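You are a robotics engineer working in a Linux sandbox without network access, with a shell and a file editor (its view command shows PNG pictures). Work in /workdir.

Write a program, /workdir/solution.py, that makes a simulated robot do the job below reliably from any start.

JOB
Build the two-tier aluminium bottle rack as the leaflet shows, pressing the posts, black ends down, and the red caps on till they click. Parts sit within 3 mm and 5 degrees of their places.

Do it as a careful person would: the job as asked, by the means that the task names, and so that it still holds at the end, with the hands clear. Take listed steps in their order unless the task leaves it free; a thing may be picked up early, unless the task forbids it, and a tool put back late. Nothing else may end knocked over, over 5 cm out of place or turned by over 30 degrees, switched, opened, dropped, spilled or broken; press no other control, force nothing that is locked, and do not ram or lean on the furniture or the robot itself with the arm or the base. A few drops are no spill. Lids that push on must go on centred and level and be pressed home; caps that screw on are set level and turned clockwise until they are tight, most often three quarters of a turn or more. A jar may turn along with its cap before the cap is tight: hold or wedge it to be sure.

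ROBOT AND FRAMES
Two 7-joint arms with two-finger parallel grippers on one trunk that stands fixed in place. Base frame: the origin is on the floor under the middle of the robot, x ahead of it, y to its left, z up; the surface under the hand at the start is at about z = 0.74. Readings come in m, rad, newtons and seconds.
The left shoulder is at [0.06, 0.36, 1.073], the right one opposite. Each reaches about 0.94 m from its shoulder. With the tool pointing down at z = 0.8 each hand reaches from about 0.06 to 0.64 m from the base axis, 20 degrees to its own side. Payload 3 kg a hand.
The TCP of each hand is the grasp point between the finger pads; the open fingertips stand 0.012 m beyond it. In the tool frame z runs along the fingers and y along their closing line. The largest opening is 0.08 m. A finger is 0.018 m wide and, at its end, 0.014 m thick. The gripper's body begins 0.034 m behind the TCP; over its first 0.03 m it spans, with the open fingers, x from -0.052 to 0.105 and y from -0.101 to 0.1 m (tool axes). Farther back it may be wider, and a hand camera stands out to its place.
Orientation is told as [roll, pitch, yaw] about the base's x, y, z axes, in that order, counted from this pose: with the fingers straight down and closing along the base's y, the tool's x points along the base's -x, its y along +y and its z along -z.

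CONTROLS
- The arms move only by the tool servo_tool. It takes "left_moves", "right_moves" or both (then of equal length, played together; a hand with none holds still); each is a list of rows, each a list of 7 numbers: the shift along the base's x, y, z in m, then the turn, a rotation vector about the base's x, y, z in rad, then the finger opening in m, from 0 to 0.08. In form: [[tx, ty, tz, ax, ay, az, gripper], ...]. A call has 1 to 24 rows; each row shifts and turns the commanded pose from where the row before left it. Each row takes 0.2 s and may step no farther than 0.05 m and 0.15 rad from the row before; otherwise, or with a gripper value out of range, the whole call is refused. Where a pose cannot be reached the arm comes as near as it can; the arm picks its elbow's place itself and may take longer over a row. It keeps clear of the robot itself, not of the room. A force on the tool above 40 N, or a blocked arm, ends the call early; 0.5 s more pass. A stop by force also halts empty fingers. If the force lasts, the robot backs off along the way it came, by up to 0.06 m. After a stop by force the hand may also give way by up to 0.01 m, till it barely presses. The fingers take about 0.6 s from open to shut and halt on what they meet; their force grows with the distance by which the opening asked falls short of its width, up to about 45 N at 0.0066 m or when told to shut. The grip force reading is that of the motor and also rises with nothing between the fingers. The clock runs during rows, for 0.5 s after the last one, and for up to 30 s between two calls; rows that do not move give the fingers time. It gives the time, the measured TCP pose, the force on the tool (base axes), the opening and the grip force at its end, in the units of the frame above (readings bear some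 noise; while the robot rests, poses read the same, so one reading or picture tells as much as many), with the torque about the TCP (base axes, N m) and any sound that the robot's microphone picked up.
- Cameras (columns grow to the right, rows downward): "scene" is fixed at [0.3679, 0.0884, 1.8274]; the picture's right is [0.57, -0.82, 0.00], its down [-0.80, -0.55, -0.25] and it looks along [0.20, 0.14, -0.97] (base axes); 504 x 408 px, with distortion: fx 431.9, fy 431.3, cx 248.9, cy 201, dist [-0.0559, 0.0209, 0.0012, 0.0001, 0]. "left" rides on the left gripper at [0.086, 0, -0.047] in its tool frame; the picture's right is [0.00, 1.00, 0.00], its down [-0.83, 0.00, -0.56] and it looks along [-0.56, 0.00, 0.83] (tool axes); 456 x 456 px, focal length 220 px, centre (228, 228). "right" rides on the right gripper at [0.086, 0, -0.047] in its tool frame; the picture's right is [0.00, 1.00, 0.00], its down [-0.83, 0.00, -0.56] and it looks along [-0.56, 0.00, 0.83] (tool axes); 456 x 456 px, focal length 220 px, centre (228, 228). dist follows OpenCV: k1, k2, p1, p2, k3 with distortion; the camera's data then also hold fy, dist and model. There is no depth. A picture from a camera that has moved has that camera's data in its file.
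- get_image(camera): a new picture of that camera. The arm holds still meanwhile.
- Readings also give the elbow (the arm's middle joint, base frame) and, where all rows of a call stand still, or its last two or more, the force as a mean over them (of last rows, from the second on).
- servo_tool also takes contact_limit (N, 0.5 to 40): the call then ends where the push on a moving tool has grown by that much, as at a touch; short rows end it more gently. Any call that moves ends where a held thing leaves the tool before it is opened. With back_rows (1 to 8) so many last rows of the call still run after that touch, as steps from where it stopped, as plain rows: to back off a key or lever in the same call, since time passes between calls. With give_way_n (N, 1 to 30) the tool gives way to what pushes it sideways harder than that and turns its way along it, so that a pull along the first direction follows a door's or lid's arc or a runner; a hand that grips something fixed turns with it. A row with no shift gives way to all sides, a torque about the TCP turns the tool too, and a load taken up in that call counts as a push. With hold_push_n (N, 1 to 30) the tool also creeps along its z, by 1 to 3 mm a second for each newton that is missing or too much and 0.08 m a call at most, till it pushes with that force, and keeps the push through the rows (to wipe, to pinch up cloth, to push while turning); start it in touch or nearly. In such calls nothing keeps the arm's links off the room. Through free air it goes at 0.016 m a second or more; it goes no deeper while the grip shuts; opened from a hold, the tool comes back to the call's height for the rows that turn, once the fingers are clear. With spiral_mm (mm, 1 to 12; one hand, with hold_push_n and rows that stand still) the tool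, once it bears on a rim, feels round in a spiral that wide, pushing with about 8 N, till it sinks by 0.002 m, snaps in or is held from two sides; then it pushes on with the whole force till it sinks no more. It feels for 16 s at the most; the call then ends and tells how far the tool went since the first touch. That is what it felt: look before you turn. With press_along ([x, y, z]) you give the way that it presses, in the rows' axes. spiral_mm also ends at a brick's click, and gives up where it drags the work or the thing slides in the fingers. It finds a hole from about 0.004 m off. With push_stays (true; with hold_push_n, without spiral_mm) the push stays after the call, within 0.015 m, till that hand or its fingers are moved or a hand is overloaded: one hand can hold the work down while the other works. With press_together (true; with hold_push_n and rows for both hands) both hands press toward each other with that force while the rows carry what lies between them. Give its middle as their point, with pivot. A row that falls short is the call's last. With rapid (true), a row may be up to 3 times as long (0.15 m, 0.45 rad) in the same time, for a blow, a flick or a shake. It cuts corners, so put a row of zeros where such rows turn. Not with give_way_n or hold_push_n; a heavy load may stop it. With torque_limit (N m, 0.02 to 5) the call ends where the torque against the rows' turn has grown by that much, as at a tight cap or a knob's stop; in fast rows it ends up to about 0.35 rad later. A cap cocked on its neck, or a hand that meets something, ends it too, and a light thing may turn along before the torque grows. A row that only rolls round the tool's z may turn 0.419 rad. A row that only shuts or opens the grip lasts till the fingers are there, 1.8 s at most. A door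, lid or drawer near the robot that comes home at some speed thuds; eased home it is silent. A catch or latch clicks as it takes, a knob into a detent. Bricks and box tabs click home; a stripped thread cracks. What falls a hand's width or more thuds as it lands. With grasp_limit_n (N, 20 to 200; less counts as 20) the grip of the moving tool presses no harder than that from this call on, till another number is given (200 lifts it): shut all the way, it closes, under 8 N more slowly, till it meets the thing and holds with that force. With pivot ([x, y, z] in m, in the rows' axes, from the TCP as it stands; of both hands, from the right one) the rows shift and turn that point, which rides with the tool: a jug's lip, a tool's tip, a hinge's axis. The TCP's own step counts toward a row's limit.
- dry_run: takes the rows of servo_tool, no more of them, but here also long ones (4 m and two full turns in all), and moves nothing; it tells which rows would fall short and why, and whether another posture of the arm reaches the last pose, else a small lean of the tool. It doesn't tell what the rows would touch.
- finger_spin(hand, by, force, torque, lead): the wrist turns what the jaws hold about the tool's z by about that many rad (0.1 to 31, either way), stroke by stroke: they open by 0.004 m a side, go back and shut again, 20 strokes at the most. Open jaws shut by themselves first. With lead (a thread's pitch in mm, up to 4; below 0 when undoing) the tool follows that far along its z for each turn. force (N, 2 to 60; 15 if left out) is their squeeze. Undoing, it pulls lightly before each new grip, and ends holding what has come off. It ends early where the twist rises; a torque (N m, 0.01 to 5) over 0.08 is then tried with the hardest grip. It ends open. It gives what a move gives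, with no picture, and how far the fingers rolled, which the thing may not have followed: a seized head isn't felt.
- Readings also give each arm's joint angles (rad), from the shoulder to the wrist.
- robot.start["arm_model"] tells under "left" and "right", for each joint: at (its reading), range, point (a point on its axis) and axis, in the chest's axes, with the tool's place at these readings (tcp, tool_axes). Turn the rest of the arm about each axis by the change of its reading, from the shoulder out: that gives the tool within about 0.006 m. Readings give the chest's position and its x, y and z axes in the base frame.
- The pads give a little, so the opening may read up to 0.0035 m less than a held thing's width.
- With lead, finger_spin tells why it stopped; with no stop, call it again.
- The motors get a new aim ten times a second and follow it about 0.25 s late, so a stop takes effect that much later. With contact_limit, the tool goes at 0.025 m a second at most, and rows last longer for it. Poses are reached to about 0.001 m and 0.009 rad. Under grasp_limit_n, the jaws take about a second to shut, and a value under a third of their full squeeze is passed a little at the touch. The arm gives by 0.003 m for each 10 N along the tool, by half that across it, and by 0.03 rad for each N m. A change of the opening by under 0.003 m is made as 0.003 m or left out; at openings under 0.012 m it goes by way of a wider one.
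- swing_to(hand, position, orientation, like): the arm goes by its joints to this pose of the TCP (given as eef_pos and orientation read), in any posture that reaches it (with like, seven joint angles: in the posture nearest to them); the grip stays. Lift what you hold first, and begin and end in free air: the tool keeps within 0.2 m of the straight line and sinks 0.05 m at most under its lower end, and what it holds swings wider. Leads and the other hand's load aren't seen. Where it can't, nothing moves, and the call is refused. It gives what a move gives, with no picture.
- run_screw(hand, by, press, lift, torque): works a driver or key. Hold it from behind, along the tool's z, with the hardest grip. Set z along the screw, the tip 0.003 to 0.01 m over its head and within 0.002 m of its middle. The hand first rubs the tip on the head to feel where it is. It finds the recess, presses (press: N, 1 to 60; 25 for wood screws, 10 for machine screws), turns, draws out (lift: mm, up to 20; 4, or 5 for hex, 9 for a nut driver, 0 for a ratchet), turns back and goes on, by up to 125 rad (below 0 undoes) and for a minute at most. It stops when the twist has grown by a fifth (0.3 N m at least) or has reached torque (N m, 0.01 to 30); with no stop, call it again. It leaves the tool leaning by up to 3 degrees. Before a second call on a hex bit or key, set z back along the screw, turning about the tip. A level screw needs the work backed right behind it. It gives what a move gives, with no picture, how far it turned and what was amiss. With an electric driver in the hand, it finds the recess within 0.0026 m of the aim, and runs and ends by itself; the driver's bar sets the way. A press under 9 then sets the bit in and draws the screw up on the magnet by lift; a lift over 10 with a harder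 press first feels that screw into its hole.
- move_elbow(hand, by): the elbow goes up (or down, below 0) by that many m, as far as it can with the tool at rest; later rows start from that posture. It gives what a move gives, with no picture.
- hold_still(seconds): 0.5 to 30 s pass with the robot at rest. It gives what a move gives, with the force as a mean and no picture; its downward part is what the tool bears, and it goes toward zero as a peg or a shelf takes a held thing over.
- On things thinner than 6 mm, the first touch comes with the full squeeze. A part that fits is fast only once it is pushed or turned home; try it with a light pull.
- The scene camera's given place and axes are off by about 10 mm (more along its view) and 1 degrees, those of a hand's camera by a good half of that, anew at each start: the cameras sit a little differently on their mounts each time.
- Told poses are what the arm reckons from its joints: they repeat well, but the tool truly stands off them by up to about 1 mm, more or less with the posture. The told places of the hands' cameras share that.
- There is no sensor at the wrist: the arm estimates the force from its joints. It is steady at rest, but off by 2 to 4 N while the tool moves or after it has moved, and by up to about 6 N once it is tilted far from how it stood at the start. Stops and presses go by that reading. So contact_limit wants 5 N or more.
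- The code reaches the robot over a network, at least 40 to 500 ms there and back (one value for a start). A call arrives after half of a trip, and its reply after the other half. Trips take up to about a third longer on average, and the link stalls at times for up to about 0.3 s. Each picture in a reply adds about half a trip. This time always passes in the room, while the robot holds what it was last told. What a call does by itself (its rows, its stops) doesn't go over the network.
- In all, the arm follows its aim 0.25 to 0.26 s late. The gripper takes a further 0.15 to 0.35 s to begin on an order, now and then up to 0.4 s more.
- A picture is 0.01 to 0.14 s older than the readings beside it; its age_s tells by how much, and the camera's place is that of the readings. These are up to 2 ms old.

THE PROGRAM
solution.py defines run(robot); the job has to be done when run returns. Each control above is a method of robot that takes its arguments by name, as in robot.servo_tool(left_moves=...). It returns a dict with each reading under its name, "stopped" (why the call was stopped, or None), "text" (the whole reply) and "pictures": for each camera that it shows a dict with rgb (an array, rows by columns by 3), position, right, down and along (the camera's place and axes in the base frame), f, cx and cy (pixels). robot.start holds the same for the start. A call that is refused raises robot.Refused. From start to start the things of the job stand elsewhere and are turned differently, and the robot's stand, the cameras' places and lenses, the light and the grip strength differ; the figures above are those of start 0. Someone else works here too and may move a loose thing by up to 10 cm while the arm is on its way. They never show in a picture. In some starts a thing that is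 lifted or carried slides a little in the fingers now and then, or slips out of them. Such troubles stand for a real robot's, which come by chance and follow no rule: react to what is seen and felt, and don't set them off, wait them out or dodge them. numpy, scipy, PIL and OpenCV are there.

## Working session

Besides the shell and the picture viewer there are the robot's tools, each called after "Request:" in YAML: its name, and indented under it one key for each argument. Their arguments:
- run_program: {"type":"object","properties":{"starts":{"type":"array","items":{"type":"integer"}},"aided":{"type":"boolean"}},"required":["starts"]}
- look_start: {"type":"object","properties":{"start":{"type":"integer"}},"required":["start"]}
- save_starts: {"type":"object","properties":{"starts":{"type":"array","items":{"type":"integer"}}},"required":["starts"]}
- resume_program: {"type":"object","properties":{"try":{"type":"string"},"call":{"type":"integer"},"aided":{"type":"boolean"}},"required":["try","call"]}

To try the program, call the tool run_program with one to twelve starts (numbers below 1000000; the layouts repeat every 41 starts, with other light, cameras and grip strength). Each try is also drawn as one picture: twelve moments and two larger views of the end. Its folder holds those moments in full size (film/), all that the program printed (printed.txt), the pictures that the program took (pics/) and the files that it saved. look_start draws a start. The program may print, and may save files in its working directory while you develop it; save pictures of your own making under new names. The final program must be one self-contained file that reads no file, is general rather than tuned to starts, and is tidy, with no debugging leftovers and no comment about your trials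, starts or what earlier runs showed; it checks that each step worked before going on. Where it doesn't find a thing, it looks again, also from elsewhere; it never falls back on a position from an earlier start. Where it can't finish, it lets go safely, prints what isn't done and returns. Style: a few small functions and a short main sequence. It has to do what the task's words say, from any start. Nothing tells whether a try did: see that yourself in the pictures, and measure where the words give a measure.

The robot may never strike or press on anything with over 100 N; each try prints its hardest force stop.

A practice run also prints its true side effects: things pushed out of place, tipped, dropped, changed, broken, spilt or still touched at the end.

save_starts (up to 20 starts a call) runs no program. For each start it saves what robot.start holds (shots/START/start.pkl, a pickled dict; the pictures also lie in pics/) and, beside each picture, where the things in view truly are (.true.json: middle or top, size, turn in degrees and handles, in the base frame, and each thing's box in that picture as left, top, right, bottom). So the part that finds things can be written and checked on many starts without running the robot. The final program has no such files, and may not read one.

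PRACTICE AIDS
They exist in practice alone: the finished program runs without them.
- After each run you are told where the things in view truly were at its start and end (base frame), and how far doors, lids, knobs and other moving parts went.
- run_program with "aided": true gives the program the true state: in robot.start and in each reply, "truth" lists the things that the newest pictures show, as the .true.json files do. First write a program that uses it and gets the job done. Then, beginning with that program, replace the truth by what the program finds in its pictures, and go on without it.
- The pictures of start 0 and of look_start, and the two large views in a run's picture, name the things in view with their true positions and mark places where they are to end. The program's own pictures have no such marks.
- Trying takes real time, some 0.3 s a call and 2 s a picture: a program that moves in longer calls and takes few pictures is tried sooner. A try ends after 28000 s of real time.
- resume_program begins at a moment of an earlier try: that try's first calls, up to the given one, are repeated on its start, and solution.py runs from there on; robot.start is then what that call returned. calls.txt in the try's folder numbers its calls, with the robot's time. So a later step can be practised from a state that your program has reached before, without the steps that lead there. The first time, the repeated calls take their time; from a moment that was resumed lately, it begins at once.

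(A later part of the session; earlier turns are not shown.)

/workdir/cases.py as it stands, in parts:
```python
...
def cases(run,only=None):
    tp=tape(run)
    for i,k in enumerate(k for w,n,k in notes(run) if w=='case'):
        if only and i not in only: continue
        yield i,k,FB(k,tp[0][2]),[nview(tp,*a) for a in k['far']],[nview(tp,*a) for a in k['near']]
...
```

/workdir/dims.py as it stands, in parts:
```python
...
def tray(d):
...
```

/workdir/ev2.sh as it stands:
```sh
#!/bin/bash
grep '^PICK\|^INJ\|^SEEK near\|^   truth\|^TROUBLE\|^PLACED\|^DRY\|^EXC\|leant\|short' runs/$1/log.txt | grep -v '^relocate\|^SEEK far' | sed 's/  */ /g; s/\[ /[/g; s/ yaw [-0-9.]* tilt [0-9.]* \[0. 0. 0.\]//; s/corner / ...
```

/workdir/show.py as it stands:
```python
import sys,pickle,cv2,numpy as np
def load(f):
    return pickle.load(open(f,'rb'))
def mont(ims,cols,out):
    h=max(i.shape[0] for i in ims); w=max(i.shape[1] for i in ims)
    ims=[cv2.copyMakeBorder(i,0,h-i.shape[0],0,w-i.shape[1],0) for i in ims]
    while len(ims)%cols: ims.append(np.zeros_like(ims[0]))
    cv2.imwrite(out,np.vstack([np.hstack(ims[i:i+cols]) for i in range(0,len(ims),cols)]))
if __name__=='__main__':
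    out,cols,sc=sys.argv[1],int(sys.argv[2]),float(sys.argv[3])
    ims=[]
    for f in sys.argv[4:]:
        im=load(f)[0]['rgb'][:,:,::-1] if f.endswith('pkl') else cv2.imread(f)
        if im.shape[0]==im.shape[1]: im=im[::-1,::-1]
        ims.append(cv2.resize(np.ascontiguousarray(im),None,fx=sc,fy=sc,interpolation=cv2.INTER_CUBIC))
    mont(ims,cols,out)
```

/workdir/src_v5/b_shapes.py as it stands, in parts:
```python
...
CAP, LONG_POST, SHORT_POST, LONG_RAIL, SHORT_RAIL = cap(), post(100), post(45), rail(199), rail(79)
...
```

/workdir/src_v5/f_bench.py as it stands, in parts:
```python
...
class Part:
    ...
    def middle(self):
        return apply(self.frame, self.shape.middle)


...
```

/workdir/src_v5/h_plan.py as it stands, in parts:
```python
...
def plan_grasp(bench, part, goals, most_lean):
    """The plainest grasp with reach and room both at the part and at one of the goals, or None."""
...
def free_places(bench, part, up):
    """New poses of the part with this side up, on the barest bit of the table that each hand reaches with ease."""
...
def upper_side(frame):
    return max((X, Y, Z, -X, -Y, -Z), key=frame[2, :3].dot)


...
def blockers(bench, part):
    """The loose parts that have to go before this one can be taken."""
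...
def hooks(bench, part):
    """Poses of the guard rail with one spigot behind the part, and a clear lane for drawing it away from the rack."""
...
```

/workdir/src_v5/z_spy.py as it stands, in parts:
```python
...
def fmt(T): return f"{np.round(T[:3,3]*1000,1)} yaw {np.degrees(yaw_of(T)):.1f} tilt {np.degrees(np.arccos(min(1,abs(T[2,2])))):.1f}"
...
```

```bash
cd /workdir && cat src/j_seek.py src/k_build.py
```

```text
# ---------------------------------------------------------------- finding a part that has strayed

CUBE_TURNS = Rotation.create_group("O")


def nearest_hand(bench, point):
    return min(bench.hands, key=lambda hand: np.linalg.norm(point - hand.shoulder) + 0.08 * hand.side)


def look_from(bench, hand, point, distance, ways):
    """Pictures of the point along these ways (yaw, pitch), each from as near as there is room."""
    take_turn(bench, hand)
    hand.opening, views = 0.08, []
    obstacles = np.vstack([bench.obstacles(), bench.leaflet_stand()])
    for yaw, pitch in ways:
        for further, less in itertools.product(np.arange(0, 0.2, 0.03), (0, 0.2, -0.25, 0.4)):
            tool = looking_at(point, distance + further, yaw, pitch - less)
            if hand.reaches(tool) and has_room(hand, raised(tool, -0.015), 0.08, obstacles, TABLE + 0.02):
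                travel(bench, hand, tool)
                views.append(hand.look())
                break
    return views


def look_round(bench, point, distance):
    """Pictures of the point from above and from the sides."""
    hand = nearest_hand(bench, point)
    ways = [(hand.bearing(pose(point)) + hand.side * yaw, pitch)
            for yaw, pitch in ((1.3, 0.1), (0.5, -0.05), (-0.3, 0.45), (-1.2, 0.0), (-2.1, 0.3), (-3.0, 0.1))]
    return look_from(bench, hand, point, distance, ways)


def resting_poses(shape, places, tops, random):
    """Random poses in which the shape may lie at these places: mostly level, on the table or up on other things."""
    count = len(places)
    level = CUBE_TURNS[random.integers(24, size=count)] if shape.half[1] < 0.03 else Rotation.identity(count)
    lean = random.normal(size=(count, 3)) * random.choice([0, 0.12, 0.4], (count, 1))
    turns = Rotation.from_rotvec(np.outer(random.uniform(0, 2 * np.pi, count), UP)) * Rotation.from_rotvec(lean) * level
    poses = np.tile(np.eye(4, dtype=np.float32), (count, 1, 1))
    poses[:, :3, :3] = turns.as_matrix()
    floors = TABLE + (tops - TABLE) * random.choice([0, 0, 0.1, 0.25, 0.5, 0.85, 1], count)
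    poses[:, :3, 3] = np.column_stack([places, floors + np.abs(poses[:, 2, :3]) @ shape.half + 0.002])
    return poses


def distinct(poses, count, each):
    """The first poses of the list, no more than so many at each place."""
    places, kept = poses[:, :3, 3], []
    for number, place in enumerate(places):
        if len(kept) < count and (np.linalg.norm(places[kept] - place, axis=1) < 0.015).sum() < each:
            kept.append(number)
    return poses[kept]


def cells(places):
    return tuple(np.clip(places[:, :2] * 200 + 200, 0, 399).astype(int).T)


def height_map(points):
    """The height of the highest point in each cell of the table."""
    heights = np.full((400, 400), TABLE)
    np.maximum.at(heights, cells(points), points[:, 2])
    return cv2.morphologyEx(heights, cv2.MORPH_CLOSE, np.ones((3, 3)))


def candidates(bench, part, views, hint, scatters):
    """Rough poses of the part round the hint: random ones are scored in all views, and the better ones bred."""
    shape, random = part.shape, np.random.default_rng(0)
    centred, chosen = Shape([shape.placed(pose(-shape.middle))]), random.permutation(len(shape.points))
    rack = bench.rack.points() if bench.rack not in (None, part) else np.zeros((0, 3))
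    ground = height_map(rack[rack[:, 2] < TABLE + 0.032]) + shape.half.min()

    def scores(poses, blur, most):
        on_table = TABLE - (poses[:, 2, :3] @ centred.points[chosen[:most]].T).min(1)
        poses[:, 2, 3] = np.maximum(poses[:, 2, 3], np.maximum(on_table, ground[cells(poses[:, :2, 3])]) - MM)
        level = np.abs(poses[:, 2, :3]).max(1)
        return np.mean([view.match(centred, chosen[:most], poses, blur) for view in views], axis=0) + 0.6 * level

    heights, poses = cv2.dilate(height_map(bench.obstacles(without=part)), np.ones((21, 21))), pose(hint)[None]
    for scatter in scatters:
        middles, poses = distinct(poses, 10, 1)[:, :2, 3], []
        for _ in range(12):
            places = random.choice(middles, 20000) + random.normal(size=(20000, 2)) * scatter
            batch = resting_poses(centred, places, heights[cells(places)], random)
            poses.extend(batch[np.argsort(-scores(batch, 4, 30))[:120]])
        poses = np.array(poses)
        for blur, step, keep in ((4, 0.005, 700), (3, 0.004, 400), (3, 0.003, 200), (2, 0.002, 150), (2, 0.002, 100)):
            brood, noise = np.repeat(poses[:, None], 16, 1), random.normal(size=(len(poses), 15, 6)) * step
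            turns = Rotation.from_rotvec(1.3 * noise[..., 3:].reshape(-1, 3) / (centred.half.sum() - centred.half))
            brood[:, 1:, :3, :3] = brood[:, 1:, :3, :3] @ turns.as_matrix().reshape(-1, 15, 3, 3)
            brood[:, 1:, :3, 3] += noise[..., :3]
            merit = scores(brood.reshape(-1, 4, 4), blur, 80).reshape(-1, 16)
            order = np.argsort(-merit.max(1))[:keep]
            poses = brood[order, merit.argmax(1)[order]]
    return [frame.astype(float) @ pose(-shape.middle) for frame in distinct(poses, 9, 3)]


def best_candidate(bench, part, views, hint, scatters):
    """The score and pose at which the part best explains what is not known in the views."""
    others = bench.things(without=part)
    views = [view.without(others) for view in views]
    seeds = [part.frame] + candidates(bench, part, views, hint, scatters)
    return max((settle(part.shape, seed, views, play(part.shape), others, (2, 2, 1.5)) for seed in seeds),
               key=lambda fit: fit[0])


def play(shape):
    turn = 0.002 / shape.half.max()
    return leeway(0.002, 0.002, turn, turn)


def right_way_up(shape, frame, views, others):
    """Of the poses with the same outline, the one whose colours and inner edges agree best; and its support."""
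    fits, coloured = [], [view.without(others) for view in views]
    for turn in CUBE_TURNS.as_matrix():
        if np.abs(np.abs(turn) @ shape.half - shape.half).max() < 2 * MM and (shape.half[1] < 0.03 or turn[2, 2] > 0.5):
            seed = frame @ pose(shape.middle - turn @ shape.middle, axes=turn)
            score, seed = settle(shape, seed, coloured, play(shape) / 2, others, (2, 1.5), tries=200)
            support, found = refine(shape, seed, views, 2 * play(shape), others)
            shown = np.mean([len(visible(shape, found, view, others)) for view in views]) / len(shape.points)
            log("    way", np.round(found[2, :3], 2), round(score, 3), round(support, 3), round(shown, 2))  #dev
            fits.append((score + 2 * shown * (support - 0.35), support, found))
    return max(fits, key=lambda fit: fit[0])[1:]


def look_into(bench, part):
    """Pictures into both ends of a rail."""
    hand, views = nearest_hand(bench, part.middle()), []
    for way in (X, -X):
        x, y, _ = part.frame[:3, :3] @ way
        end = apply(part.frame, part.shape.middle - way * part.shape.half)
        views += look_from(bench, hand, end, 0.11, [(np.arctan2(y, x), -0.25)])
    return views


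def find_open_side(part, views, others):
    """Rolls a rail's pose about its length to where the edges of its ends show most sharply."""
    def sharpness(frame):
        slopes = [[0]]
        for view in views:
            chosen = visible(shape, frame, view, others)
            chosen = chosen[shape.directions[chosen, 0] == 0]
            if len(chosen):
                edges = view.normals(apply(frame, shape.points[chosen]), shape.directions[chosen] @ frame[:3, :3].T)
                slopes.append(view.slopes(*edges, np.arange(-1.5, 1.6, 0.5)).max(1))
        return np.sqrt(np.concatenate(slopes)).mean()

    shape = part.shape
    rolled = [part.frame @ pose(shape.middle) @ turned(X * turn) @ pose(-shape.middle) for turn in QUARTERS]
    rolled = [refine(shape, frame, views, play(shape) / 4, others)[1] for frame in rolled]
    log("   open", [(np.round(f[2, :3], 1), round(float(sharpness(f)), 2)) for f in rolled])  #dev
    part.frame = max(rolled, key=sharpness)


def seek(bench, part):
    """Looks for the part round where it was, then all over the table; it counts as loose once it is found."""
    bench.lose(part)
    last, (x, y) = part.frame, bench.tray.frame[:2, 3]
    spots = [(x - dx, y + dy) for dx in (0.08, 0.3) for dy in (-0.12, 0.2, 0.5)]
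    for spot in [part.middle()[:2]] + sorted(spots, key=lambda spot: np.linalg.norm(spot - last[:2, 3]))[:4]:
        hint = np.array([*spot, TABLE + 0.03])
        views = look_round(bench, hint, 0.26 + part.shape.half.max() / 2)
        score, frame = best_candidate(bench, part, views, hint, (0.08, 0.008)) if len(views) > 1 else (0, None)
        log("SEEK far", part.name, len(views), round(score, 2), frame is not None and fmt(frame @ pose(part.shape.middle)))  #dev
        far = views  #dev
        if score < 0.22:
            bench.robot.case(bench, part, hint, far, [], frame)  #dev
            continue
        part.frame = frame
        bench.loose.append(part)
        try:
            views = look_round(bench, part.middle(), 0.12 + part.shape.half.max())
        finally:
            bench.loose.remove(part)
        score, frame = best_candidate(bench, part, views, part.middle(), (0.006,))
        support, frame = right_way_up(part.shape, frame, views, bench.things(without=part))
        log("SEEK near", len(views), round(score, 2), round(support, 2), fmt(frame @ pose(part.shape.middle)), np.round(frame[2, :3], 2))  #dev
        bench.robot.case(bench, part, hint, far, views, frame)  #dev
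        if score > 0.22 and support > enough(part.shape):
            take_in(bench, part, frame, last)
            if part.shape in RAILS:
                find_open_side(part, look_into(bench, part) or views, bench.things(without=part))
            return
        part.frame = last
    print(f"The {part.name} can't be found.")


def take_in(bench, part, frame, last):
    """Notes where the part was found; what was thought to lie in the same room is missing now."""
    part.frame, part.strayed = frame, True
    bench.missing.remove(part)
    if part is bench.rack:
        part.frame = pose((*frame[:2, 3], TABLE), yaw_of(last) + wrapped(yaw_of(frame) - yaw_of(last), np.pi))
        return
    for other in list(bench.loose):
        if within(part.shape.boxes, apply(inverse(frame) @ other.frame, other.shape.paint[0]), 0).mean() > 0.15:
            bench.lose(other)
    bench.loose.append(part)


def find_missing(bench):
    """Seeks the missing parts, the largest first."""
    sought = []
    while len(sought) < 8 and (parts := [part for part in bench.missing if part not in sought]):
        sought.append(max(parts, key=lambda part: part.shape.half.sum()))
        seek(bench, sought[-1])


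# ---------------------------------------------------------------- building

HOME = 3 * MM, 3.5 * MM


def line_up(bench, hand, place, height):
    """Holds the part over its place, and looks at both."""
    tool = raised(bench.rack.frame @ place, height) @ inverse(hand.in_hand)
    hides_rack = hand.part.shape is SHELF
    if hides_rack and height > 0.05:
        tool = raised(tool, 0.075) @ pose((-0.07, 0, 0))
    if gaps(tool, hand.tool)[0] > 0.05:
        travel(bench, hand, tool)
    else:
        hand.go(tool)
    view = hand.look()
    check_hold(bench, hand, view)
    if height > 0.05 or not hides_rack:
        relocate(bench, bench.rack, view, BUILT)


def insert(bench, hand, place):
    """Lowers the held part home. Where it catches it looks again, shifts a rail off its high end, and feels round."""
    kind = KINDS[hand.part.shape]
    line_up(bench, hand, place, kind.entry + 33 * MM)
    for attempt in range(5):
        line_up(bench, hand, place, kind.entry + 8 * MM)
        tipped = (hand.tool @ hand.in_hand)[2, 0]
        if attempt and hand.part.shape in RAILS and abs(tipped) > 0.03:
            place = place @ pose(-np.sign(tipped) * 1.2 * MM * X)
        if not hand.seen:
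            raise Trouble(f"the {kind.name} does not sit in the fingers as it should")
        seat = bench.rack.frame @ place @ inverse(hand.in_hand)
        hand.go(raised(seat, kind.entry + 3 * MM), raised(seat, kind.entry + 3 * MM))
        left = push(hand, seat, 8)
        if left > 1.5 * MM or kind.clicks and "snap" not in hand.sounds:
            left = push(hand, seat, 15)
        if attempt > 1 and left > kind.entry - 5 * MM:
            hand.move(hand.aim, rest=2, hold_push_n=10, spiral_mm=2 + attempt, press_along=[0, 0, -1])
            hand.aim, seat[:2, 3] = hand.tool, hand.tool[:2, 3]
            left = push(hand, seat, 15)
        if kind.clicks and "snap" not in hand.sounds and left < kind.entry - 5 * MM:
            left = push(hand, seat, 22)
        if left < (6 if kind.clicks else 2.5) * MM or kind.clicks and "snap" in hand.sounds:
            return
        hand.go(raised(hand.aim, kind.entry + 8 * MM - left), step=0.005)
    raise Trouble(f"the {kind.name} would not go in")


def press_home(bench, hand, part):
    """Presses on the part's top with the shut fingers till it clicks."""
    top = apply(part.frame, Z * part.shape.points[:, 2].max())
    tool = min((tool_pose(top + 0.012 * UP, yaw) for yaw in QUARTERS + yaw_of(part.frame)),
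               key=lambda tool: strain(hand, tool) + 10 * (not has_room(hand, tool, 0.004, bench.obstacles(part), TABLE)))
    take_turn(bench, hand)
    travel(bench, hand, raised(tool, 0.02))
    hand.grip(0.004)
    hand.go(raised(tool, 0.006))
    hand.sounds = ""
    for force in (18, 26, 33):
        push(hand, tool, force)
        if "snap" in hand.sounds:
            break
    part.clicked = "snap" in hand.sounds
    hand.go(raised(tool, 0.02), step=0.01)
    hand.grip(0.032)


def misfit(bench, part, place):
    """How far the corners of the part's outline are from where they belong, across and in height."""
    corners = part.shape.middle + box_corners([(-part.shape.half, part.shape.half)])
    found, wanted = apply(part.frame, corners), apply(bench.rack.frame @ place, corners)
    offsets = found - wanted[KDTree(wanted).query(found)[1]]
    return np.linalg.norm(offsets[:, :2], axis=1).max(), np.abs(offsets[:, 2]).max()


def fit(bench, shape, place):
    """Puts a part of this shape in its place, given in the rack's frame, and checks that it is home."""
    kind, hand = KINDS[shape], nearest_hand(bench, apply(bench.rack.frame, place[:3, 3]))
    nearly = (6 * MM, kind.entry - 5 * MM) if kind.clicks else HOME
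    part = next((part for part in bench.loose if part.shape is shape and np.less(misfit(bench, part, place), nearly).all()), None)
    if part:
        take_turn(bench, hand)
        travel(bench, hand, looking_at(part.middle(), 0.2, 0, 0))
    else:
        plan = fetch(bench, shape, alike(shape, bench.rack.frame @ place))
        hand, place = plan.hand, min(alike(shape, place), key=lambda place: gaps(bench.rack.frame @ place, plan.goal)[1])
        insert(bench, hand, place)
        part = release(bench, hand)
    if kind.clicks and not part.clicked:
        press_home(bench, hand, part)
    view = hand.look()
    relocate(bench, bench.rack, view, BUILT)
    part.frame, part.strayed = bench.rack.frame @ place, True
    relocate(bench, part, view, PLACED)
    log("PLACED", part.name, np.round(difference(part.frame, bench.rack.frame @ place) * 1000, 1), repr(hand.sounds))  #dev
    if not part.clicked and not np.less(misfit(bench, part, place), HOME).all():
        bench.lose(part)
        raise Trouble(f"the {part.name} is not home")
    bench.loose.remove(part)
    bench.add_to_rack(shape, place)


def build_place(bench):
    """Before the tray and to its left, which leaves room to take the rails, and within the right arm's reach."""
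    shoulder, (x, y) = bench.right.shoulder, bench.tray.frame[:2, 3]
    y = min(y + 0.2, shoulder[1] + 0.545)
    x = min(x - 0.32, shoulder[0] - 0.05 + np.sqrt(0.755 ** 2 - (y + 0.11 - shoulder[1]) ** 2))
    return pose((x, y, TABLE), -np.pi / 2)


def bring_base(bench):
    """Sets the base frame down where both hands reach it."""
    plan = fetch(bench, BASE, alike(BASE, build_place(bench)))
    base = set_down(bench, plan.hand, plan.goal)
    base.frame = plan.goal
    relocate(bench, base, plan.hand.look(), BUILT)
    bench.loose.remove(base)
    bench.rack, base.name = base, "rack"
    bench.add_to_rack(BASE, np.eye(4))


def find_front(bench):
    """Turns the rack's axes so that the red FRONT label is on their -y side."""
    rack, hand = bench.rack, bench.right
    take_turn(bench, hand)
    for _ in range(2):
        travel(bench, hand, looking_at(apply(rack.frame, [0, -0.04, 0.02]), 0.2, yaw_of(rack.frame) + np.pi / 2, 0))
        view = hand.look()
        relocate(bench, rack, view, BUILT)
        face = np.array([[(x, -60, z) for z in range(9, 20)] for x in range(-72, 72)]) * MM
        colours = view.sample(view.rgb, view.project(apply(rack.frame, face))[0])
        red = np.percentile((colours[..., 0] / (colours[..., 1] + 5)).reshape(3, -1), 80, axis=1)
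        log("red", red)  #dev
        if red[1] > 1.15 * max(red[0], red[2]):
            return bench.add_to_rack(LABEL, np.eye(4))
        rack.frame = rack.frame @ pose(yaw=np.pi)
    raise Trouble("the base frame's FRONT label was not found")


def leaflet():
    """The steps after the first: each a list of (shape, place in the base frame's axes)."""
    def at(shape, x, y, z, quarters=0):
        return shape, pose(np.array([x, y, z]) * MM, quarters * np.pi / 2)

    return [[at(SHELF, 0, 0, 24)],
            [at(LONG_POST, x, y, 28) for x, y in CORNERS],
            [at(JOINT, x, y, 108, quarters) for quarters, (x, y) in enumerate(CORNERS)],
            [at(SHORT_RAIL, x, 0, 128, 1) for x in (-110, 110)] + [at(LONG_RAIL, 0, y, 128) for y in (-50, 50)],
            [at(SHELF, 0, 0, 148)],
            [at(CAP, x, -50, 152) for x in (-110, 110)] + [at(SHORT_POST, x, 50, 152) for x in (-110, 110)],
            [at(GUARD, 0, 50, 179)]]


# ---------------------------------------------------------------- trouble, and the main sequence

def let_go(bench):
    """Frees the hands and lifts them; what one still holds is set down on the table."""
    for hand in bench.hands:
        part = hand.part
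        if part and not hand.holds():
            part.frame, hand.part = hand.tool @ hand.in_hand, None
            bench.lose(part)
        hand.aim = hand.tool
        if hand.tool[2, 3] < TABLE + 0.25:
            hand.move(raised(hand.tool, 0.04), step=0.01)
        if hand.part:
            bench.lose(set_down(bench, hand, place_aside(bench, hand)))


def persist(bench, step, *arguments):
    """Does the step; after trouble it frees the hands, finds what has strayed, and tries again."""
    for attempt in range(7):
        try:
            if attempt:
                let_go(bench)
                find_missing(bench)
            return step(bench, *arguments)
        except (Trouble, bench.robot.Refused) as trouble:
            print(f"Trouble: {trouble}")
            log("TROUBLE", trouble)  #dev
    raise Trouble("gave up after several tries")


def finish(bench):
    let_go(bench)
    for hand in bench.hands:
        park(bench, hand)


def run(robot):
    robot = Spy(robot)  #dev
    bench, steps = Bench(robot), leaflet()
    try:
        for step in (survey, bring_base, find_front):
            persist(bench, step)
        for step in steps:
            step.sort(key=lambda item: (item[0].half.max(), -(bench.rack.frame @ item[1])[0, 3]))
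            while step:
                persist(bench, fit, *step[0])
                step.pop(0)
        print("The rack is built.")
    except Trouble as trouble:
        print(f"Not done ({trouble}); still to fit:", ", ".join(KINDS[shape].name for step in steps for shape, _ in step))
    with contextlib.suppress(Trouble):
        persist(bench, finish)
```

```bash
cd /workdir && cat src/z_spy.py e7.py; cat chk.py
```

```text
import pickle, time, os
LOG = open("log.txt", "w")
def log(*a):
    print(*a, file=LOG, flush=True)
def fmt(T): return f"{np.round(T[:3,3]*1000,1)} yaw {np.degrees(yaw_of(T)):.1f} tilt {np.degrees(np.arccos(min(1,abs(T[2,2])))):.1f}"
np.set_printoptions(linewidth=200, suppress=True)
def names(things): return [(KINDS[sh].name if sh in KINDS else "rim" if sh is TRAY else "label" if sh is LABEL else "rack", T) for sh, T in things]
class Spy:
    def __init__(s, robot):
        s.r = robot; s.start = robot.start; s.Refused = robot.Refused; s.n = 0; s.last = robot.start; s.k = 0; s.im = None; s.drop = None
        s.notes = open("notes.pkl", "wb")
        s.tape = open("tape.pkl", "wb"); pickle.dump(("start", {}, robot.start), s.tape)
    def __getattr__(s, name):
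        def call(**kw):
            if name == "servo_tool" and s.drop is not None:
                key = next(k for k in kw if k.endswith("_moves")); rows = kw[key]
                if rows[0][6] == 0 and len(kw) == 1 and max(np.abs(np.array(rows)[:, :3]).max(1)) > 0.002:
                    if s.drop < len(rows):
                        j = max(0, s.drop); s.drop = None
                        kw = {key: (rows[:j] + [r[:6] + [0.04] for r in rows[j:j + 3]])[:24]}
                        s.r.servo_tool(**kw); s.n += 1; pickle.dump((name, kw, s.last), s.tape)
                        kw = {key: [[0.0] * 7] * 5}; log("INJECTED DROP")
                    else:
                        s.drop -= len(rows)
            r = getattr(s.r, name)(**kw); s.n += 1; s.last = r
            pickle.dump((name, kw, r), s.tape); s.tape.flush()
            return r
        return call
    def extra(s, h):
        t = [l for l in s.last["text"].split("\n") if not l.startswith(("left", "right", "chest", "clock", "stops so far"))]
        t = ["TOUCH" if "changed by as much" in l else l[:230] for l in t]
        return f"#{s.n} t={s.last['clock']} F={s.last[h + '_ft_force']} " + " | ".join(t)
    def note(s, what, view=None, others=(), **kw):
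        if view is not None:
            kw.update(camera=view.camera, others=names(others))
        pickle.dump((what, s.n, kw), s.notes); s.notes.flush()
    def keep(s, view, hand):
        s.im = None; view.n = s.n; view.truth = s.last.get("truth"); log(f"  look #{s.n} {hand.name}")
    def case(s, bench, part, hint, far, near, frame):
        t = None
        if frame is not None:
            words = part.name.split(); m = apply(frame, part.shape.middle)
            c = [t for v in near + far for t in (v.truth or []) if words[0] in t["name"] and words[-1] in t["name"]]
            t = min(c, key=lambda t: np.linalg.norm(t["centre"] - m), default=None)
            if t: log("   truth", t["centre"], t["yaw"], t["tilt"])
        s.note("case", kind=part.name, hint=hint, truth=t, last=part.frame, found=frame, far=[(v.n, v.camera) for v in far], near=[(v.n, v.camera) for v in near],
               things=names(bench.things(without=part)), built=names(bench.built))
    def overlay(s, v, items, others):
        if s.im is None:
            s.im = cv2.resize(np.clip(255 * (v.rgb[:, :, ::-1] / 255) ** 0.7, 0, 255).astype(np.uint8), None, fx=2, fy=2, interpolation=cv2.INTER_CUBIC); s.k = 0
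        for sh, T in items:
            P = apply(T, sh.points); ok = v.shows(P, items + list(others))
            for u, w in (v.project(P[ok])[0] + 0.5) * 2 - 0.5:
                cv2.circle(s.im, (int(round(u)), int(round(w))), 0, [(0, 255, 0), (255, 0, 255), (0, 255, 255)][s.k % 3], -1)
        s.k += 1
        cv2.imwrite(f"o{s.n:03d}.jpg", s.im, [1, 90])

DROPS = 0.0
_pick, _fit = pick, fit
def pick(bench, part, plan):
    r = bench.robot
    if "rnd" not in r.__dict__: r.rnd = np.random.default_rng(int(abs(r.start["left_eef_pos"][0] * 1e4 + r.start["pictures"]["left"]["rgb"].sum())))
    r.drop = None
    _pick(bench, part, plan)
    if not part.strayed and r.rnd.random() < DROPS: r.drop = int(r.rnd.integers(0, 18))
_run = run
def run(robot):
    try:
        _run(robot)
    except Exception as e:
        log("EXC", __import__("traceback").format_exc()[-900:])
        print("EXC", repr(e)[:80])
_fit0 = fit
STATE = {}
def chuck(bench, shape, goal):
    plan = fetch(bench, shape, alike(shape, goal)); hand = plan.hand; part = hand.part
    travel(bench, hand, plan.goal @ inverse(hand.in_hand))
    part.frame, hand.part = hand.tool @ hand.in_hand, None
    hand.grip(0.04); bench.lose(part); log("INJECTED DROP")
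    raise Trouble("chucked")
def fit(bench, shape, place):
    rnd = STATE.setdefault("rnd", np.random.default_rng(int(bench.robot.start["pictures"]["left"]["rgb"].sum())))
    n = len(bench.built)
    if shape is SHORT_RAIL and "a" not in STATE:
        STATE["a"] = 1
        chuck(bench, [CAP, SHORT_POST][rnd.integers(2)], bench.rack.frame @ pose((rnd.choice([-1, 1]) * rnd.uniform(.025, .06), rnd.uniform(-.02, .02), 0.15), rnd.uniform(0, 6)))
    if shape is LONG_POST and "b" not in STATE:
        STATE["b"] = 1
        chuck(bench, LONG_POST, bench.tray.frame @ pose((rnd.uniform(-.08, .08), rnd.uniform(-.12, -.02), 0.075), rnd.uniform(0, 6)) @ turned(X * 0.25))
    return _fit0(bench, shape, place)
import sys,re,glob
for f in sorted(sum((glob.glob(f'runs/{a}*/log.txt') for a in sys.argv[1:]),[])):
    L=open(f).read().split('\n'); out=[]; cur=None; n=0; pushes=0
    for l in L:
        if l.startswith('PICK'): cur=' '.join(l.split()[1:3]); pushes=0
        if l.startswith('LEFT TO GO'): pushes+=1
        if l.startswith('PLACED'):
            if pushes>2: out.append(f'{cur}:{pushes}p')
            if cur and ('post' in cur or 'cap' in cur) and 'snap' not in l: out.append(cur+':NOSNAP')
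        if l.startswith(('TROUBLE','EXC')): out.append('T:'+l[8:50])
        if 'leant' in l: out.append('LEANT')
        if 'thud' in l or 'pop' in l: out.append('sound:'+re.search('thud|pop',l)[0])
    sup=[(float(m[2]),m[1]) for l in L if (m:=re.match(r'relocate (.*?) (0\.\d+) ',l))]
    hold=sorted(float(l.split()[1]) for l in L if l.startswith('hold '))
    low=sorted(s for s in sup if s[1] not in('rack','corner joint'))[:1]+sorted(s for s in sup if s[1]=='rack')[:1]+sorted(s for s in sup if s[1]=='corner joint')[:1]
    print(f[5:-8],out,low,hold[:2])
```

```bash
cd /workdir && ./ev2.sh 027_start3 200 | sed -n '1,70p'
```

```text
PICK base frame left [0. -50. 22.5]  0.0 0.0 goal [393.2 171.5 740. ] yaw 90.0 tilt 0.0
PICK shelf left [0. 0. 20.]  0.01 0.0 goal [393.6 169.7 764.5] yaw 90.1 tilt 0.0
PLACED shelf [0.7 -0.3 0.7 -0. -0.2 -0.8] ''
PICK long post right [0. 0. 87.5]  0.0 0.25 goal [595.1 -24.9 819.8] yaw -125.5 tilt 14.4
INJECTED DROP
TROUBLE chucked
SEEK near 6 0.72 0.77 [579.3 -63.5 754.8] yaw -85.7 tilt 89.9 [-0.01 1. 0. ]
 truth [0.58, -0.062, 0.754] 122.0 90
SEEK near 6 0.72 0.8 [562.5 -0.4 754.6] yaw -93.5 tilt 0.6 [0. 0.01 1. ]
 truth [0.563, 0.001, 0.754] -93.0 0
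PICK long post right [0. 0. 87.5]  0.0 0.0 goal [444.2 61.5 768. ] yaw -89.8 tilt 0.0
PLACED long post [-0. 0.7 0.5 -0.5 -0.7 -3.2] 'snap'
PICK long post left [0. 0. 87.5]  0.0 0.0 goal [445.1 279.9 768.6] yaw -90.3 tilt 0.2
PLACED long post [-0.1 0.1 -0.5 -2. -2.3 -2.3] 'snap'
PICK long post left [0. 0. 82.]  0.0 0.0 goal [345.1 61. 768.2] yaw -89.9 tilt 0.1
PLACED long post [0.3 -0.1 -0.6 -0. -4.9 2.3] 'snap'
PICK long rail left [-25. 0. 22.] yaw -0.0 tilt 11.5 [-0.1 0. 0. ]  0.23 0.2 goal [650. 311.5 740. ] yaw -0.0 tilt 0.0
TROUBLE no long post can be taken
SEEK near 6 0.76 0.79 [579.9 -63.9 754.7] yaw 85.8 tilt 89.8 [1. 0.01 0. ]
 truth [0.581, -0.062, 0.754] 123.0 90
TROUBLE no long post can be taken
SEEK near 6 0.75 0.76 [579.9 -63.8 754.4] yaw -47.2 tilt 89.9 [-0. 1. 0.]
 truth [0.581, -0.062, 0.754] 123.0 90
TROUBLE no long post can be taken
SEEK near 6 0.76 0.79 [579.9 -63.7 754.5] yaw 85.8 tilt 89.9 [1. 0.01 0. ]
 truth [0.581, -0.062, 0.754] 123.0 90
TROUBLE no long post can be taken
SEEK near 6 0.77 0.79 [579.9 -64. 754.6] yaw 85.8 tilt 89.9 [1. 0.01 0. ]
 truth [0.581, -0.062, 0.754] 123.0 90
TROUBLE no long post can be taken
SEEK near 6 0.75 0.77 [579.8 -63.9 754.7] yaw 85.7 tilt 89.9 [1. 0.01 0. ]
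 truth [0.581, -0.062, 0.754] 123.0 90
TROUBLE no long post can be taken
SEEK near 6 0.74 0.77 [579.9 -63.9 754.6] yaw -73.1 tilt 89.8 [-0.01 1. 0. ]
 truth [0.581, -0.062, 0.754] 123.0 90
TROUBLE no long post can be taken
```

```bash
cd /workdir && ls runs/027_start3 runs/027_start3/film | head -40; cat cases.py; cat mc.py; cat dev.py
```

```text
runs/027_start3:
calls.txt
film
film.png
log.txt
notes.pkl
o033.jpg
o038.jpg
o042.jpg
o047.jpg
o052.jpg
o055.jpg
o060.jpg
o065.jpg
o067.jpg
o070.jpg
o075.jpg
o080.jpg
o085.jpg
o160.jpg
o165.jpg
o168.jpg
o170.jpg
o176.jpg
o181.jpg
o186.jpg
o189.jpg
o191.jpg
o198.jpg
o202.jpg
o207.jpg
o210.jpg
o212.jpg
o218.jpg
o222.jpg
o227.jpg
o231.jpg
pics
printed.txt
solution.py
from dev import *
import dev
BYNAME['label']=LABEL
class FB(Bench):
    def __init__(s,k,start):
        class R: pass
        r=R(); r.start=start; Bench.__init__(s,r)
        for n,T in k['things']:
            if n=='rack' or n=='base frame' and k['built']:
                s.rack=Part(BASE,T)
                for m,P in k['built']: s.add_to_rack(BYNAME[m],P)
            elif n=='rim': s.tray=Part(TRAY,T,'tray')
            else: s.loose.append(Part(BYNAME[n],T))
def cases(run,only=None):
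    tp=tape(run)
    for i,k in enumerate(k for w,n,k in notes(run) if w=='case'):
        if only and i not in only: continue
        yield i,k,FB(k,tp[0][2]),[nview(tp,*a) for a in k['far']],[nview(tp,*a) for a in k['near']]
def crop(v,items,sc=3,half=50):
    im=draw(v,items,sc=sc); s,T=items[0]
    c=((455-v.project(apply(T,s.middle))[0]+0.5)*sc).astype(int); h=int(half*sc)
    im=cv2.copyMakeBorder(im,h,h,h,h,0); c=np.clip(c,0,int(456*sc))
    return im[c[1]:c[1]+2*h,c[0]:c[0]+2*h]
if __name__=='__main__':
    ims=[]
    for a in sys.argv[1:]:
        run,*only=a.split(':')
        for i,k,b,far,near in cases(run,[int(x) for x in only]):
            sh=BYNAME.get(k['kind'],BASE); V=near or far; big=sh.half.max()>0.045
            for v in (V[1],V[-2]):
                im=crop(v,[(sh,k['found'])],*((1,130) if big else (2,65))); cv2.putText(im,f'{run[9:]}:{i}',(3,14),0,0.5,(0,255,255)); ims.append(im)
    mont(ims,6,'m.jpg')
from plan_all import *
def scene(seed):
    rnd=np.random.default_rng(seed)
    while True:
        b=mk(int(rnd.integers(40)))
        if b and sum(p.shape is SHELF for p in b.loose)==2: break
    goal=build_place(b)
    if rnd.random()<.5: goal=goal@pose(yaw=np.pi)
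    b.loose=[p for p in b.loose if p.shape is not BASE]
    b.rack=Part(BASE,goal); b.add_to_rack(BASE,np.eye(4))
    items=[it for step in leaflet() for it in sorted(step,key=lambda item:(item[0].half.max(),-(goal@item[1])[0,3]))]
    while True:
        k=int(rnd.integers(len(items)))
        if items[k][0] is not SHELF: break
    for shape,place in items[:k+1]:
        p=min((p for p in b.loose if p.shape is shape),key=lambda p:p.frame[0,3]); b.loose.remove(p)
        if place is not items[k][1]: b.add_to_rack(shape,place)
    # drop the rest of the same shape so that this one is needed
    a,c=p.middle()[:2],(goal@place)[:2,3]
    for _ in range(300):
        xy=a+(c-a)*np.clip(rnd.uniform(-.15,1.15),0,1)+rnd.normal(size=2)*0.03
        if xy[0]<0.27: continue
        R=CUBE_TURNS[rnd.integers(24)].as_matrix()
        if np.abs(R[2])@shape.half>0.025 or (shape is GUARD and abs(R[2,1])<.5): continue
        F=pose((*xy,0),rnd.uniform(0,6.3))@pose(axes=R)@pose(-shape.middle)
        loc=apply(inverse(goal),[*xy,TABLE]); tl=apply(inverse(b.tray.frame),[*xy,TABLE])
        inside=abs(loc[0])<.122 and abs(loc[1])<.062; intray=abs(tl[0])<.134 and abs(tl[1]+.0725)<.148
        z=TABLE+(0.027 if inside else 0.004 if intray else 0)
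        F[2,3]+=z-apply(F,shape.points)[:,2].min()
        q=Part(shape,F); q.strayed=True
        if lift_needed(shape.boxes,F,np.array([x for x in b.obstacles() if z+.001<x[2]<z+0.045]).reshape(-1,3),0.0)<0: break
    else: return None
    where='inside' if inside else 'tray' if intray else 'by rack' if abs(loc[0])<.17 and abs(loc[1])<.11 else 'table'
    return b,q,items[k:],where,loc,k
def rest(p,goal):
    u=goal[2,:3]; k=np.abs(u).argmax(); up=np.eye(3)[k]*np.sign(u[k])
    R=Rotation.align_vectors([UP],[goal[:3,:3]@up])[0].as_matrix()@goal[:3,:3]
    m=apply(goal,p.shape.middle); F=pose(m,axes=R)@pose(-p.shape.middle); F[2,3]+=TABLE-apply(F,p.shape.points)[:,2].min(); p.frame=F; p.strayed=True
def play_out(b,q,items):
    b.loose.append(q); out=[]
    for shape,place in items:
        if q not in b.loose: break
        for step in range(9):
            p,pl,direct=first(b,shape,alike(shape,b.rack.frame@place))
            if p is None:
                H=list(hooks(b,q)) if shape is not GUARD else []
                if not H: return out+['NONE']
                g,pl,direct=first(b,GUARD,[x for h in H for x in alike(GUARD,h)])
                if not g or not direct: return out+[f'NONE(guard {len(H)})']
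                return out+[f'RAKE {len(H)} {pl.hand.name[0]} {np.round(pl.grasp[:3,3]*1000)} {np.round(pl.goal[:3,3]-q.middle(),2)} lean {lean_of(pl.goal@pl.grasp):.1f}']
            out.append(('*' if p is q else p.name[:7])+('!' if direct else str(np.round(pl.goal[2,:3]).astype(int)).replace(' ','')))
            if direct: b.loose.remove(p); b.add_to_rack(shape,place); break
            p.lain=[pl.goal]+p.lain[:2]; rest(p,pl.goal)
        else: return out+['LOOP']
    return out
if __name__=='__main__':
    for seed in (range(int(sys.argv[1]),int(sys.argv[2])) if len(sys.argv)==3 else map(int,sys.argv[2:])):
        s=scene(seed)
        if not s: continue
        b,q,items,where,loc,k=s; t0=time.time(); out=play_out(b,q,items)
        print(seed,where,q.name,k,np.round(loc[:2]*1000).astype(int),' '.join(out),f'{time.time()-t0:.0f}s',flush=True)
import glob,pickle,sys,time,json
for f in sorted(glob.glob('/workdir/src/[a-y]_*.py')): exec(compile(open(f).read(),f,'exec'))
from show import mont
np.set_printoptions(linewidth=200,suppress=True,precision=2)
def loadv(f,mount=np.eye(4)):
    p,t,P,R,g=pickle.load(open(f,'rb')); return View(p,pose(P,axes=R),g,mount)
def draw(v,items,sc=2,gamma=0.7):
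    im=cv2.resize(np.clip(255*(v.rgb[:,:,::-1]/255)**gamma,0,255).astype(np.uint8),None,fx=sc,fy=sc,interpolation=cv2.INTER_CUBIC)
    for k,(s,T) in enumerate(items):
        P=apply(T,s.points); ok=v.shows(P,items); px=(v.project(P[ok])[0]+0.5)*sc-0.5
        for u,w in px: cv2.circle(im,(int(round(u)),int(round(w))),1 if sc>2.5 else 0,[(0,255,0),(0,255,255),(255,0,255)][k%3],-1)
    return im[::-1,::-1].copy()
def truth(i):
    T={}
    for f in glob.glob(f'/workdir/shots/{i}/pics/*.true.json'):
        for t in json.load(open(f))['things']: T[(t['name'],tuple(t['centre']))]=t
    return lambda n:[t for k,t in sorted(T.items()) if k[0]==n]
def fmt(T): return f"{np.round(T[:3,3]*1000,1)} yaw {np.degrees(yaw_of(T)):.1f} tilt {np.degrees(np.arccos(min(1,abs(T[2,2])))):.1f}"
def tape(run):
    f=open(f'/workdir/runs/{run}/tape.pkl','rb'); out=[]
    while True:
        try: out.append(pickle.load(f))
        except EOFError: return out
def tview(tp,n,mount):
    name,kw,r=tp[n]; h=kw['camera']
    pic=r['pictures'][h]
    while h+'_orientation' not in r: n-=1; r=tp[n][2]
    ro,pi,ya=r[h+'_orientation']
    return View(pic,tool_pose(r[h+'_eef_pos'],ya,pi,ro),r[h+'_finger_gap'],mount)
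def mnt(*v): return nudged(np.eye(4),np.array(v)*1e-3)
def log(*a): print(*a)
def notes(run):
    f=open(f'/workdir/runs/{run}/notes.pkl','rb'); out=[]
    while True:
        try: out.append(pickle.load(f))
        except EOFError: return out
def nview(tp,n,camera):
    v=tview(tp,n,np.eye(4)); v.camera=camera; return v
BYNAME={k.name:s for s,k in KINDS.items()}
```

```bash
cd /workdir && cat plan_all.py; python3 cases.py 027_start3:2; cat > t35.py <<'E'
from plan_all import *
from cases import *
for i,k,b,far,near in cases('027_start3',[3]):
    p=Part(LONG_POST,k['found']); p.strayed=True; b.loose.append(p)
    print([ (q.name,np.round(q.middle()*1000)) for q in b.loose])
    print('rack',fmt(b.rack.frame),'tray',fmt(b.tray.frame))
    print('blockers',[(q.name,np.round(q.middle()*1000)) for q in blockers(b,p)])
    for q in blockers(b,p):
        pl=plan_grasp(b,q,free_places(b,q,upper_side(q.frame)),1.0); print(q.name,len(free_places(b,q,upper_side(q.frame))),pl and pl.hand.name)
    print(len(list(hooks(b,p))))
E
python3 t35.py
```

```text
from dev import *
import sys
class R: pass
def mk(i):
    r=R(); r.start=pickle.load(open(f'shots/{i}/start.pkl','rb')); b=Bench(r); t=truth(i)
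    g=t('back guard rail')
    if not g: return None
    g=g[0]; yaw=np.radians(g['yaw']); yaw=wrapped(yaw+np.pi/2,np.pi)-np.pi/2
    tray=pose((*g['centre'][:2],TABLE+0.004),yaw); b.tray=Part(TRAY,tray,'tray')
    b.loose=[Part(s,tray@pose((x*MM,y*MM,0))) for s,x,y in TRAY_PLACES]
    for n,s in (('rack shelf',SHELF),('rack base frame',BASE)):
        for x in t(n):
            b.loose.append(Part(s,pose(np.array(x['centre'])-UP*x['size'][2]/2,np.radians(x['yaw']))))
    return b
def first(b,shape,goals):
    for part,places,lean,direct in errands(b,sorted((p for p in b.loose if p.shape is shape),key=lambda p:p.frame[0,3]),goals):
        pl=plan_grasp(b,part,places,lean)
        if pl: return part,pl,direct
    return None,None,None
if __name__=='__main__':
  for i in (map(int,sys.argv[1:]) if sys.argv[1:] else range(40)):
    b=mk(i)
    if not b: print(i,'no guard'); continue
    t0=time.time(); out=[]
    goal=build_place(b)
    def do(shape,goals):
        if not any(p.shape is shape for p in b.loose): return
        p,pl,direct=first(b,shape,goals)
        if pl is None: out.append(f'NO {KINDS[shape].name};'); return
        l=lean_of(pl.goal@pl.grasp); s=gaps(pl.skew,np.eye(4))[1]
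        if l>0.35 or s or not direct or pl.width>0.021: out.append(f'{p.name[:7]} {pl.hand.name[0]} {l:.1f} s{s:.1f} {np.round(pl.grasp[:3,3]*1000).astype(int)}{"" if direct else " TURN"};')
        b.loose.remove(p)
    do(BASE,alike(BASE,goal))
    b.rack=Part(BASE,goal); b.add_to_rack(BASE,np.eye(4))
    for step in leaflet():
        for shape, place in sorted(step, key=lambda item: (item[0].half.max(), -(b.rack.frame @ item[1])[0, 3])):
            do(shape,alike(shape,goal@place))
            b.add_to_rack(shape,place)
    print(i,f'{time.time()-t0:.0f}s',' '.join(out).replace('  ',' ').replace('  ',' '),flush=True)
[('short post', array([763., -98., 767.])), ('short post', array([ 762., -143.,  767.])), ('corner joint', array([669.,  65., 776.])), ('corner joint', array([667.,   3., 776.])), ('corner joint', array([665., -59., 776.])), ('corner joint', array([ 663., -121.,  776.])), ('red cap', array([ 593., -134.,  756.])), ('red cap', array([ 533., -132.,  756.])), ('short rail', array([616.,  57., 755.])), ('short rail', array([612., -63., 755.])), ('long rail', array([520.,  -0., 755.])), ('guard rail', array([713., -29., 764.])), ('shelf', array([730., 631., 775.])), ('long rail', array([650., 312., 749.])), ('long post', array([580., -64., 754.]))]
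rack [394.  171.6 740.8] yaw -89.9 tilt 0.1 tray [713.2 -28.5 744.7] yaw -91.8 tilt 0.1
blockers [('short rail', array([612., -63., 755.]))]
short rail 24 None
0
```

View /workdir/m.jpg

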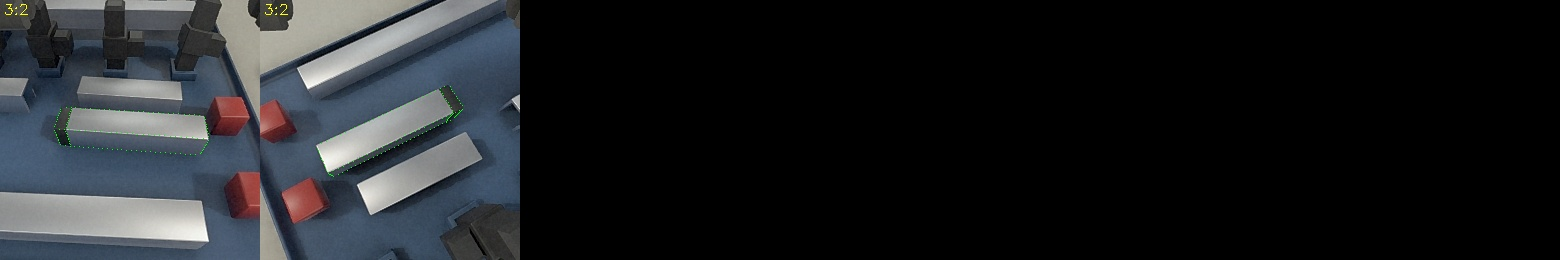

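```bash
cd /workdir && ./ev2.sh 027_start4 190 | grep -v '^PLACED' | sed -n '1,70p'
```

```text
PICK base frame left [0. -50. 22.5]  0.0 0.0 goal [443.1 132.3 740. ] yaw -90.0 tilt 0.0
PICK shelf left [0. 0. 20.]  0.02 0.0 goal [444.1 133.8 763.8] yaw 90.0 tilt 0.1
PICK long post right [0. 0. 82.]  0.1 0.15 goal [698.1 -91.6 818.6] yaw -65.3 tilt 14.4
INJECTED DROP
TROUBLE chucked
SEEK near 6 0.58 0.84 [680.3 -53.6 773.3] yaw -54.9 tilt 70.0 [0.47 -0.81 -0.34]
 truth [0.679, -0.055, 0.774] 77.0 110
PICK long post right [0. -8.5 55. ] yaw -90.0 tilt 90.0 [0.35 0. 0. ]  0.39 0.0 goal [460. -127.7 749.9] yaw 90.0 tilt 90.0
PICK long post left [0. -9.9 88.8]  0.6 0.97 goal [690. 252.3 740. ] yaw 30.0 tilt 0.0
DRY every row is in reach
PICK long post left [0. 0. 82.]  0.0 0.0 goal [494.3 23.5 768.4] yaw 90.3 tilt 0.1
PICK long post right [0. 0. 90.5]  0.2 0.21 goal [494.6 242.8 769.5] yaw -89.5 tilt 0.3
PICK long post right [0. 0. 90.5]  0.3 0.31 goal [395.2 24. 767.5] yaw -90.0 tilt 0.4
PICK long post left [0. 0. 87.5]  0.2 0.19 goal [395.9 244.5 768.7] yaw 89.5 tilt 0.4
PICK joint right [0. 0. 54.]  0.0 0.0 goal [494.3 243.4 849.4] yaw 179.8 tilt 0.3
PICK joint right [0. 0. 54.]  0.0 0.01 goal [493.2 24. 848.2] yaw 89.6 tilt 0.5
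PICK joint right [0. 0. 54.]  0.2 0.09 goal [493.2 24. 848.2] yaw 89.6 tilt 0.5
PICK joint right [0. 0. 54.]  0.0 0.01 goal [395.4 244. 847.2] yaw -90.5 tilt 0.4
PICK joint right [0. 0. 54.]  0.28 0.01 goal [395.4 244. 847.2] yaw -90.5 tilt 0.4
PICK joint right [0. 0. 54.]  0.0 0.0 goal [392.7 24.6 848.3] yaw -0.5 tilt 0.3
PICK short post right [0. 0. 37.5]  0.0 0.01 goal [442.1 95.4 889.7] yaw -56.9 tilt 0.3
INJECTED DROP
TROUBLE chucked
SEEK near 6 0.74 0.77 [459.7 52.3 777.5] yaw 108.2 tilt 89.2 [0.02 1. 0.01]
PICK short rail right [0. 0. 15.5]  0.0 0.01 goal [445.2 243.6 868. ] yaw 179.6 tilt 0.3
PICK short rail right [0. 0. 15.5]  0.0 0.01 goal [445.2 243.6 868. ] yaw 179.6 tilt 0.3
PICK short rail right [0. 0. 15.5]  0.0 0.01 goal [442.4 24.4 868.1] yaw 179.4 tilt 0.7
PICK long rail right [25. 0. 22.]  0.0 0.01 goal [495.3 133.7 868.3] yaw -90.5 tilt 0.7
T: fingers missed the long rail
SEEK near 6 0.9 0.9 [571.8 -27.6 753.1] yaw -72.8 tilt 89.8 [-0. 1. -0.]
 truth [0.57, -0.029, 0.754] -95.0 0
PICK long rail right [-55. 0. 22.]  0.0 0.01 goal [495.3 133.7 868.3] yaw 89.5 tilt 0.7
T: fingers missed the long rail
SEEK near 6 0.9 0.92 [571.7 -27.8 753.4] yaw -90.6 tilt 89.7 [-0. 1. -0.01]
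 truth [0.57, -0.029, 0.754] -95.0 0
PICK long rail left [-25. 0. 22.]  0.0 0.01 goal [495.3 133.7 868.3] yaw 89.5 tilt 0.7
T: fingers missed the long rail
SEEK near 6 0.88 0.9 [571.6 -27.7 753.4] yaw -95.5 tilt 89.5 [0. 1. -0.01]
 truth [0.57, -0.029, 0.754] -95.0 0
PICK long rail left [-55. 0. 22.]  0.01 0.01 goal [495.3 133.7 868.3] yaw 89.5 tilt 0.7
T: fingers missed the long rail
SEEK near 6 0.9 0.91 [571.7 -27.7 753.4] yaw -88.0 tilt 89.6 [-0. 1. -0.01]
 truth [0.57, -0.029, 0.754] -95.0 0
PICK long rail right [-25. 0. 22.]  0.1 0.1 goal [495.3 133.7 868.3] yaw 89.5 tilt 0.7
T: fingers missed the long rail
SEEK near 6 0.91 0.88 [571.8 -27.8 753.4] yaw -79.1 tilt 89.8 [-0. 1. -0.]
 truth [0.57, -0.029, 0.754] -95.0 0
PICK long rail left [-25. 0. 22.]  0.1 0.1 goal [495.3 133.7 868.3] yaw 89.5 tilt 0.7
T: fingers missed the long rail
SEEK near 6 0.91 0.91 [571.7 -27.7 753.3] yaw -87.0 tilt 89.7 [-0. 1. -0.]
 truth [0.57, -0.029, 0.754] -95.0 0
PICK long rail right [-55. 0. 22.] yaw -0.0 tilt 11.5 [-0.1 0. 0. ]  0.22 0.2 goal [495.3 133.7 868.3] yaw 89.5 tilt 0.7
PICK long rail right [25. 0. 15.5]  0.0 0.01 goal [395.4 134.2 868.4] yaw -90.7 tilt 0.4
PICK long rail right [25. 0. 15.5]  0.0 0.01 goal [395.4 134.2 868.4] yaw -90.7 tilt 0.4
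PICK shelf left [0. 0. 20.]  0.01 0.01 goal [443.7 133.6 888.6] yaw 89.7 tilt 0.5
PICK red cap right [0. 0. 23.]  0.0 0.01 goal [394.3 243.4 892.2] yaw -90.1 tilt 0.3
PICK red cap right [0. 0. 23.]  0.0 0.0 goal [392.7 24.9 892.3] yaw -90.5 tilt 0.2
PICK short post right [0. 0. 32.]  0.0 0.0 goal [496.9 243.9 892. ] yaw -90.4 tilt 0.2
PICK guard rail right [30. 0. 29.]  0.1 0.04 goal [459.7 -25.7 786.6] yaw -90.0 tilt 8.0
SEEK near 6 0.77 0.77 [438.1 -86.7 749.8] yaw 136.1 tilt 89.9 [1. 0.01 -0. ]
PICK short post right [5.5 0. 32. ]  0.01 0.0 goal [418.8 -107.1 749.9] yaw -120.0 tilt 90.0
PICK short post right [5.5 0. 32. ]  0.0 0.0 goal [418.8 -68.2 749.9] yaw 120.0 tilt 90.0
PICK short post right [5.5 0. 32. ]  0.0 0.0 goal [441.3 -68.2 749.9] yaw 60.0 tilt 90.0
PICK short post left [8.5 0. 32. ]  0.0 0.0 goal [667.5 272.3 749.9] yaw 180.0 tilt 90.0
PICK short post left [12. 0. 32.]  0.6 0.97 goal [690. 272.3 740. ] yaw 60.0 tilt 0.0
DRY every row is in reach
PICK short post left [0. 0. 32.]  0.01 0.0 goal [494.5 24.6 891.8] yaw 89.8 tilt 0.1
PICK guard rail right [30. 0. 29.]  0.01 0.0 goal [494.7 133.6 920.3] yaw -90.4 tilt 0.1
```

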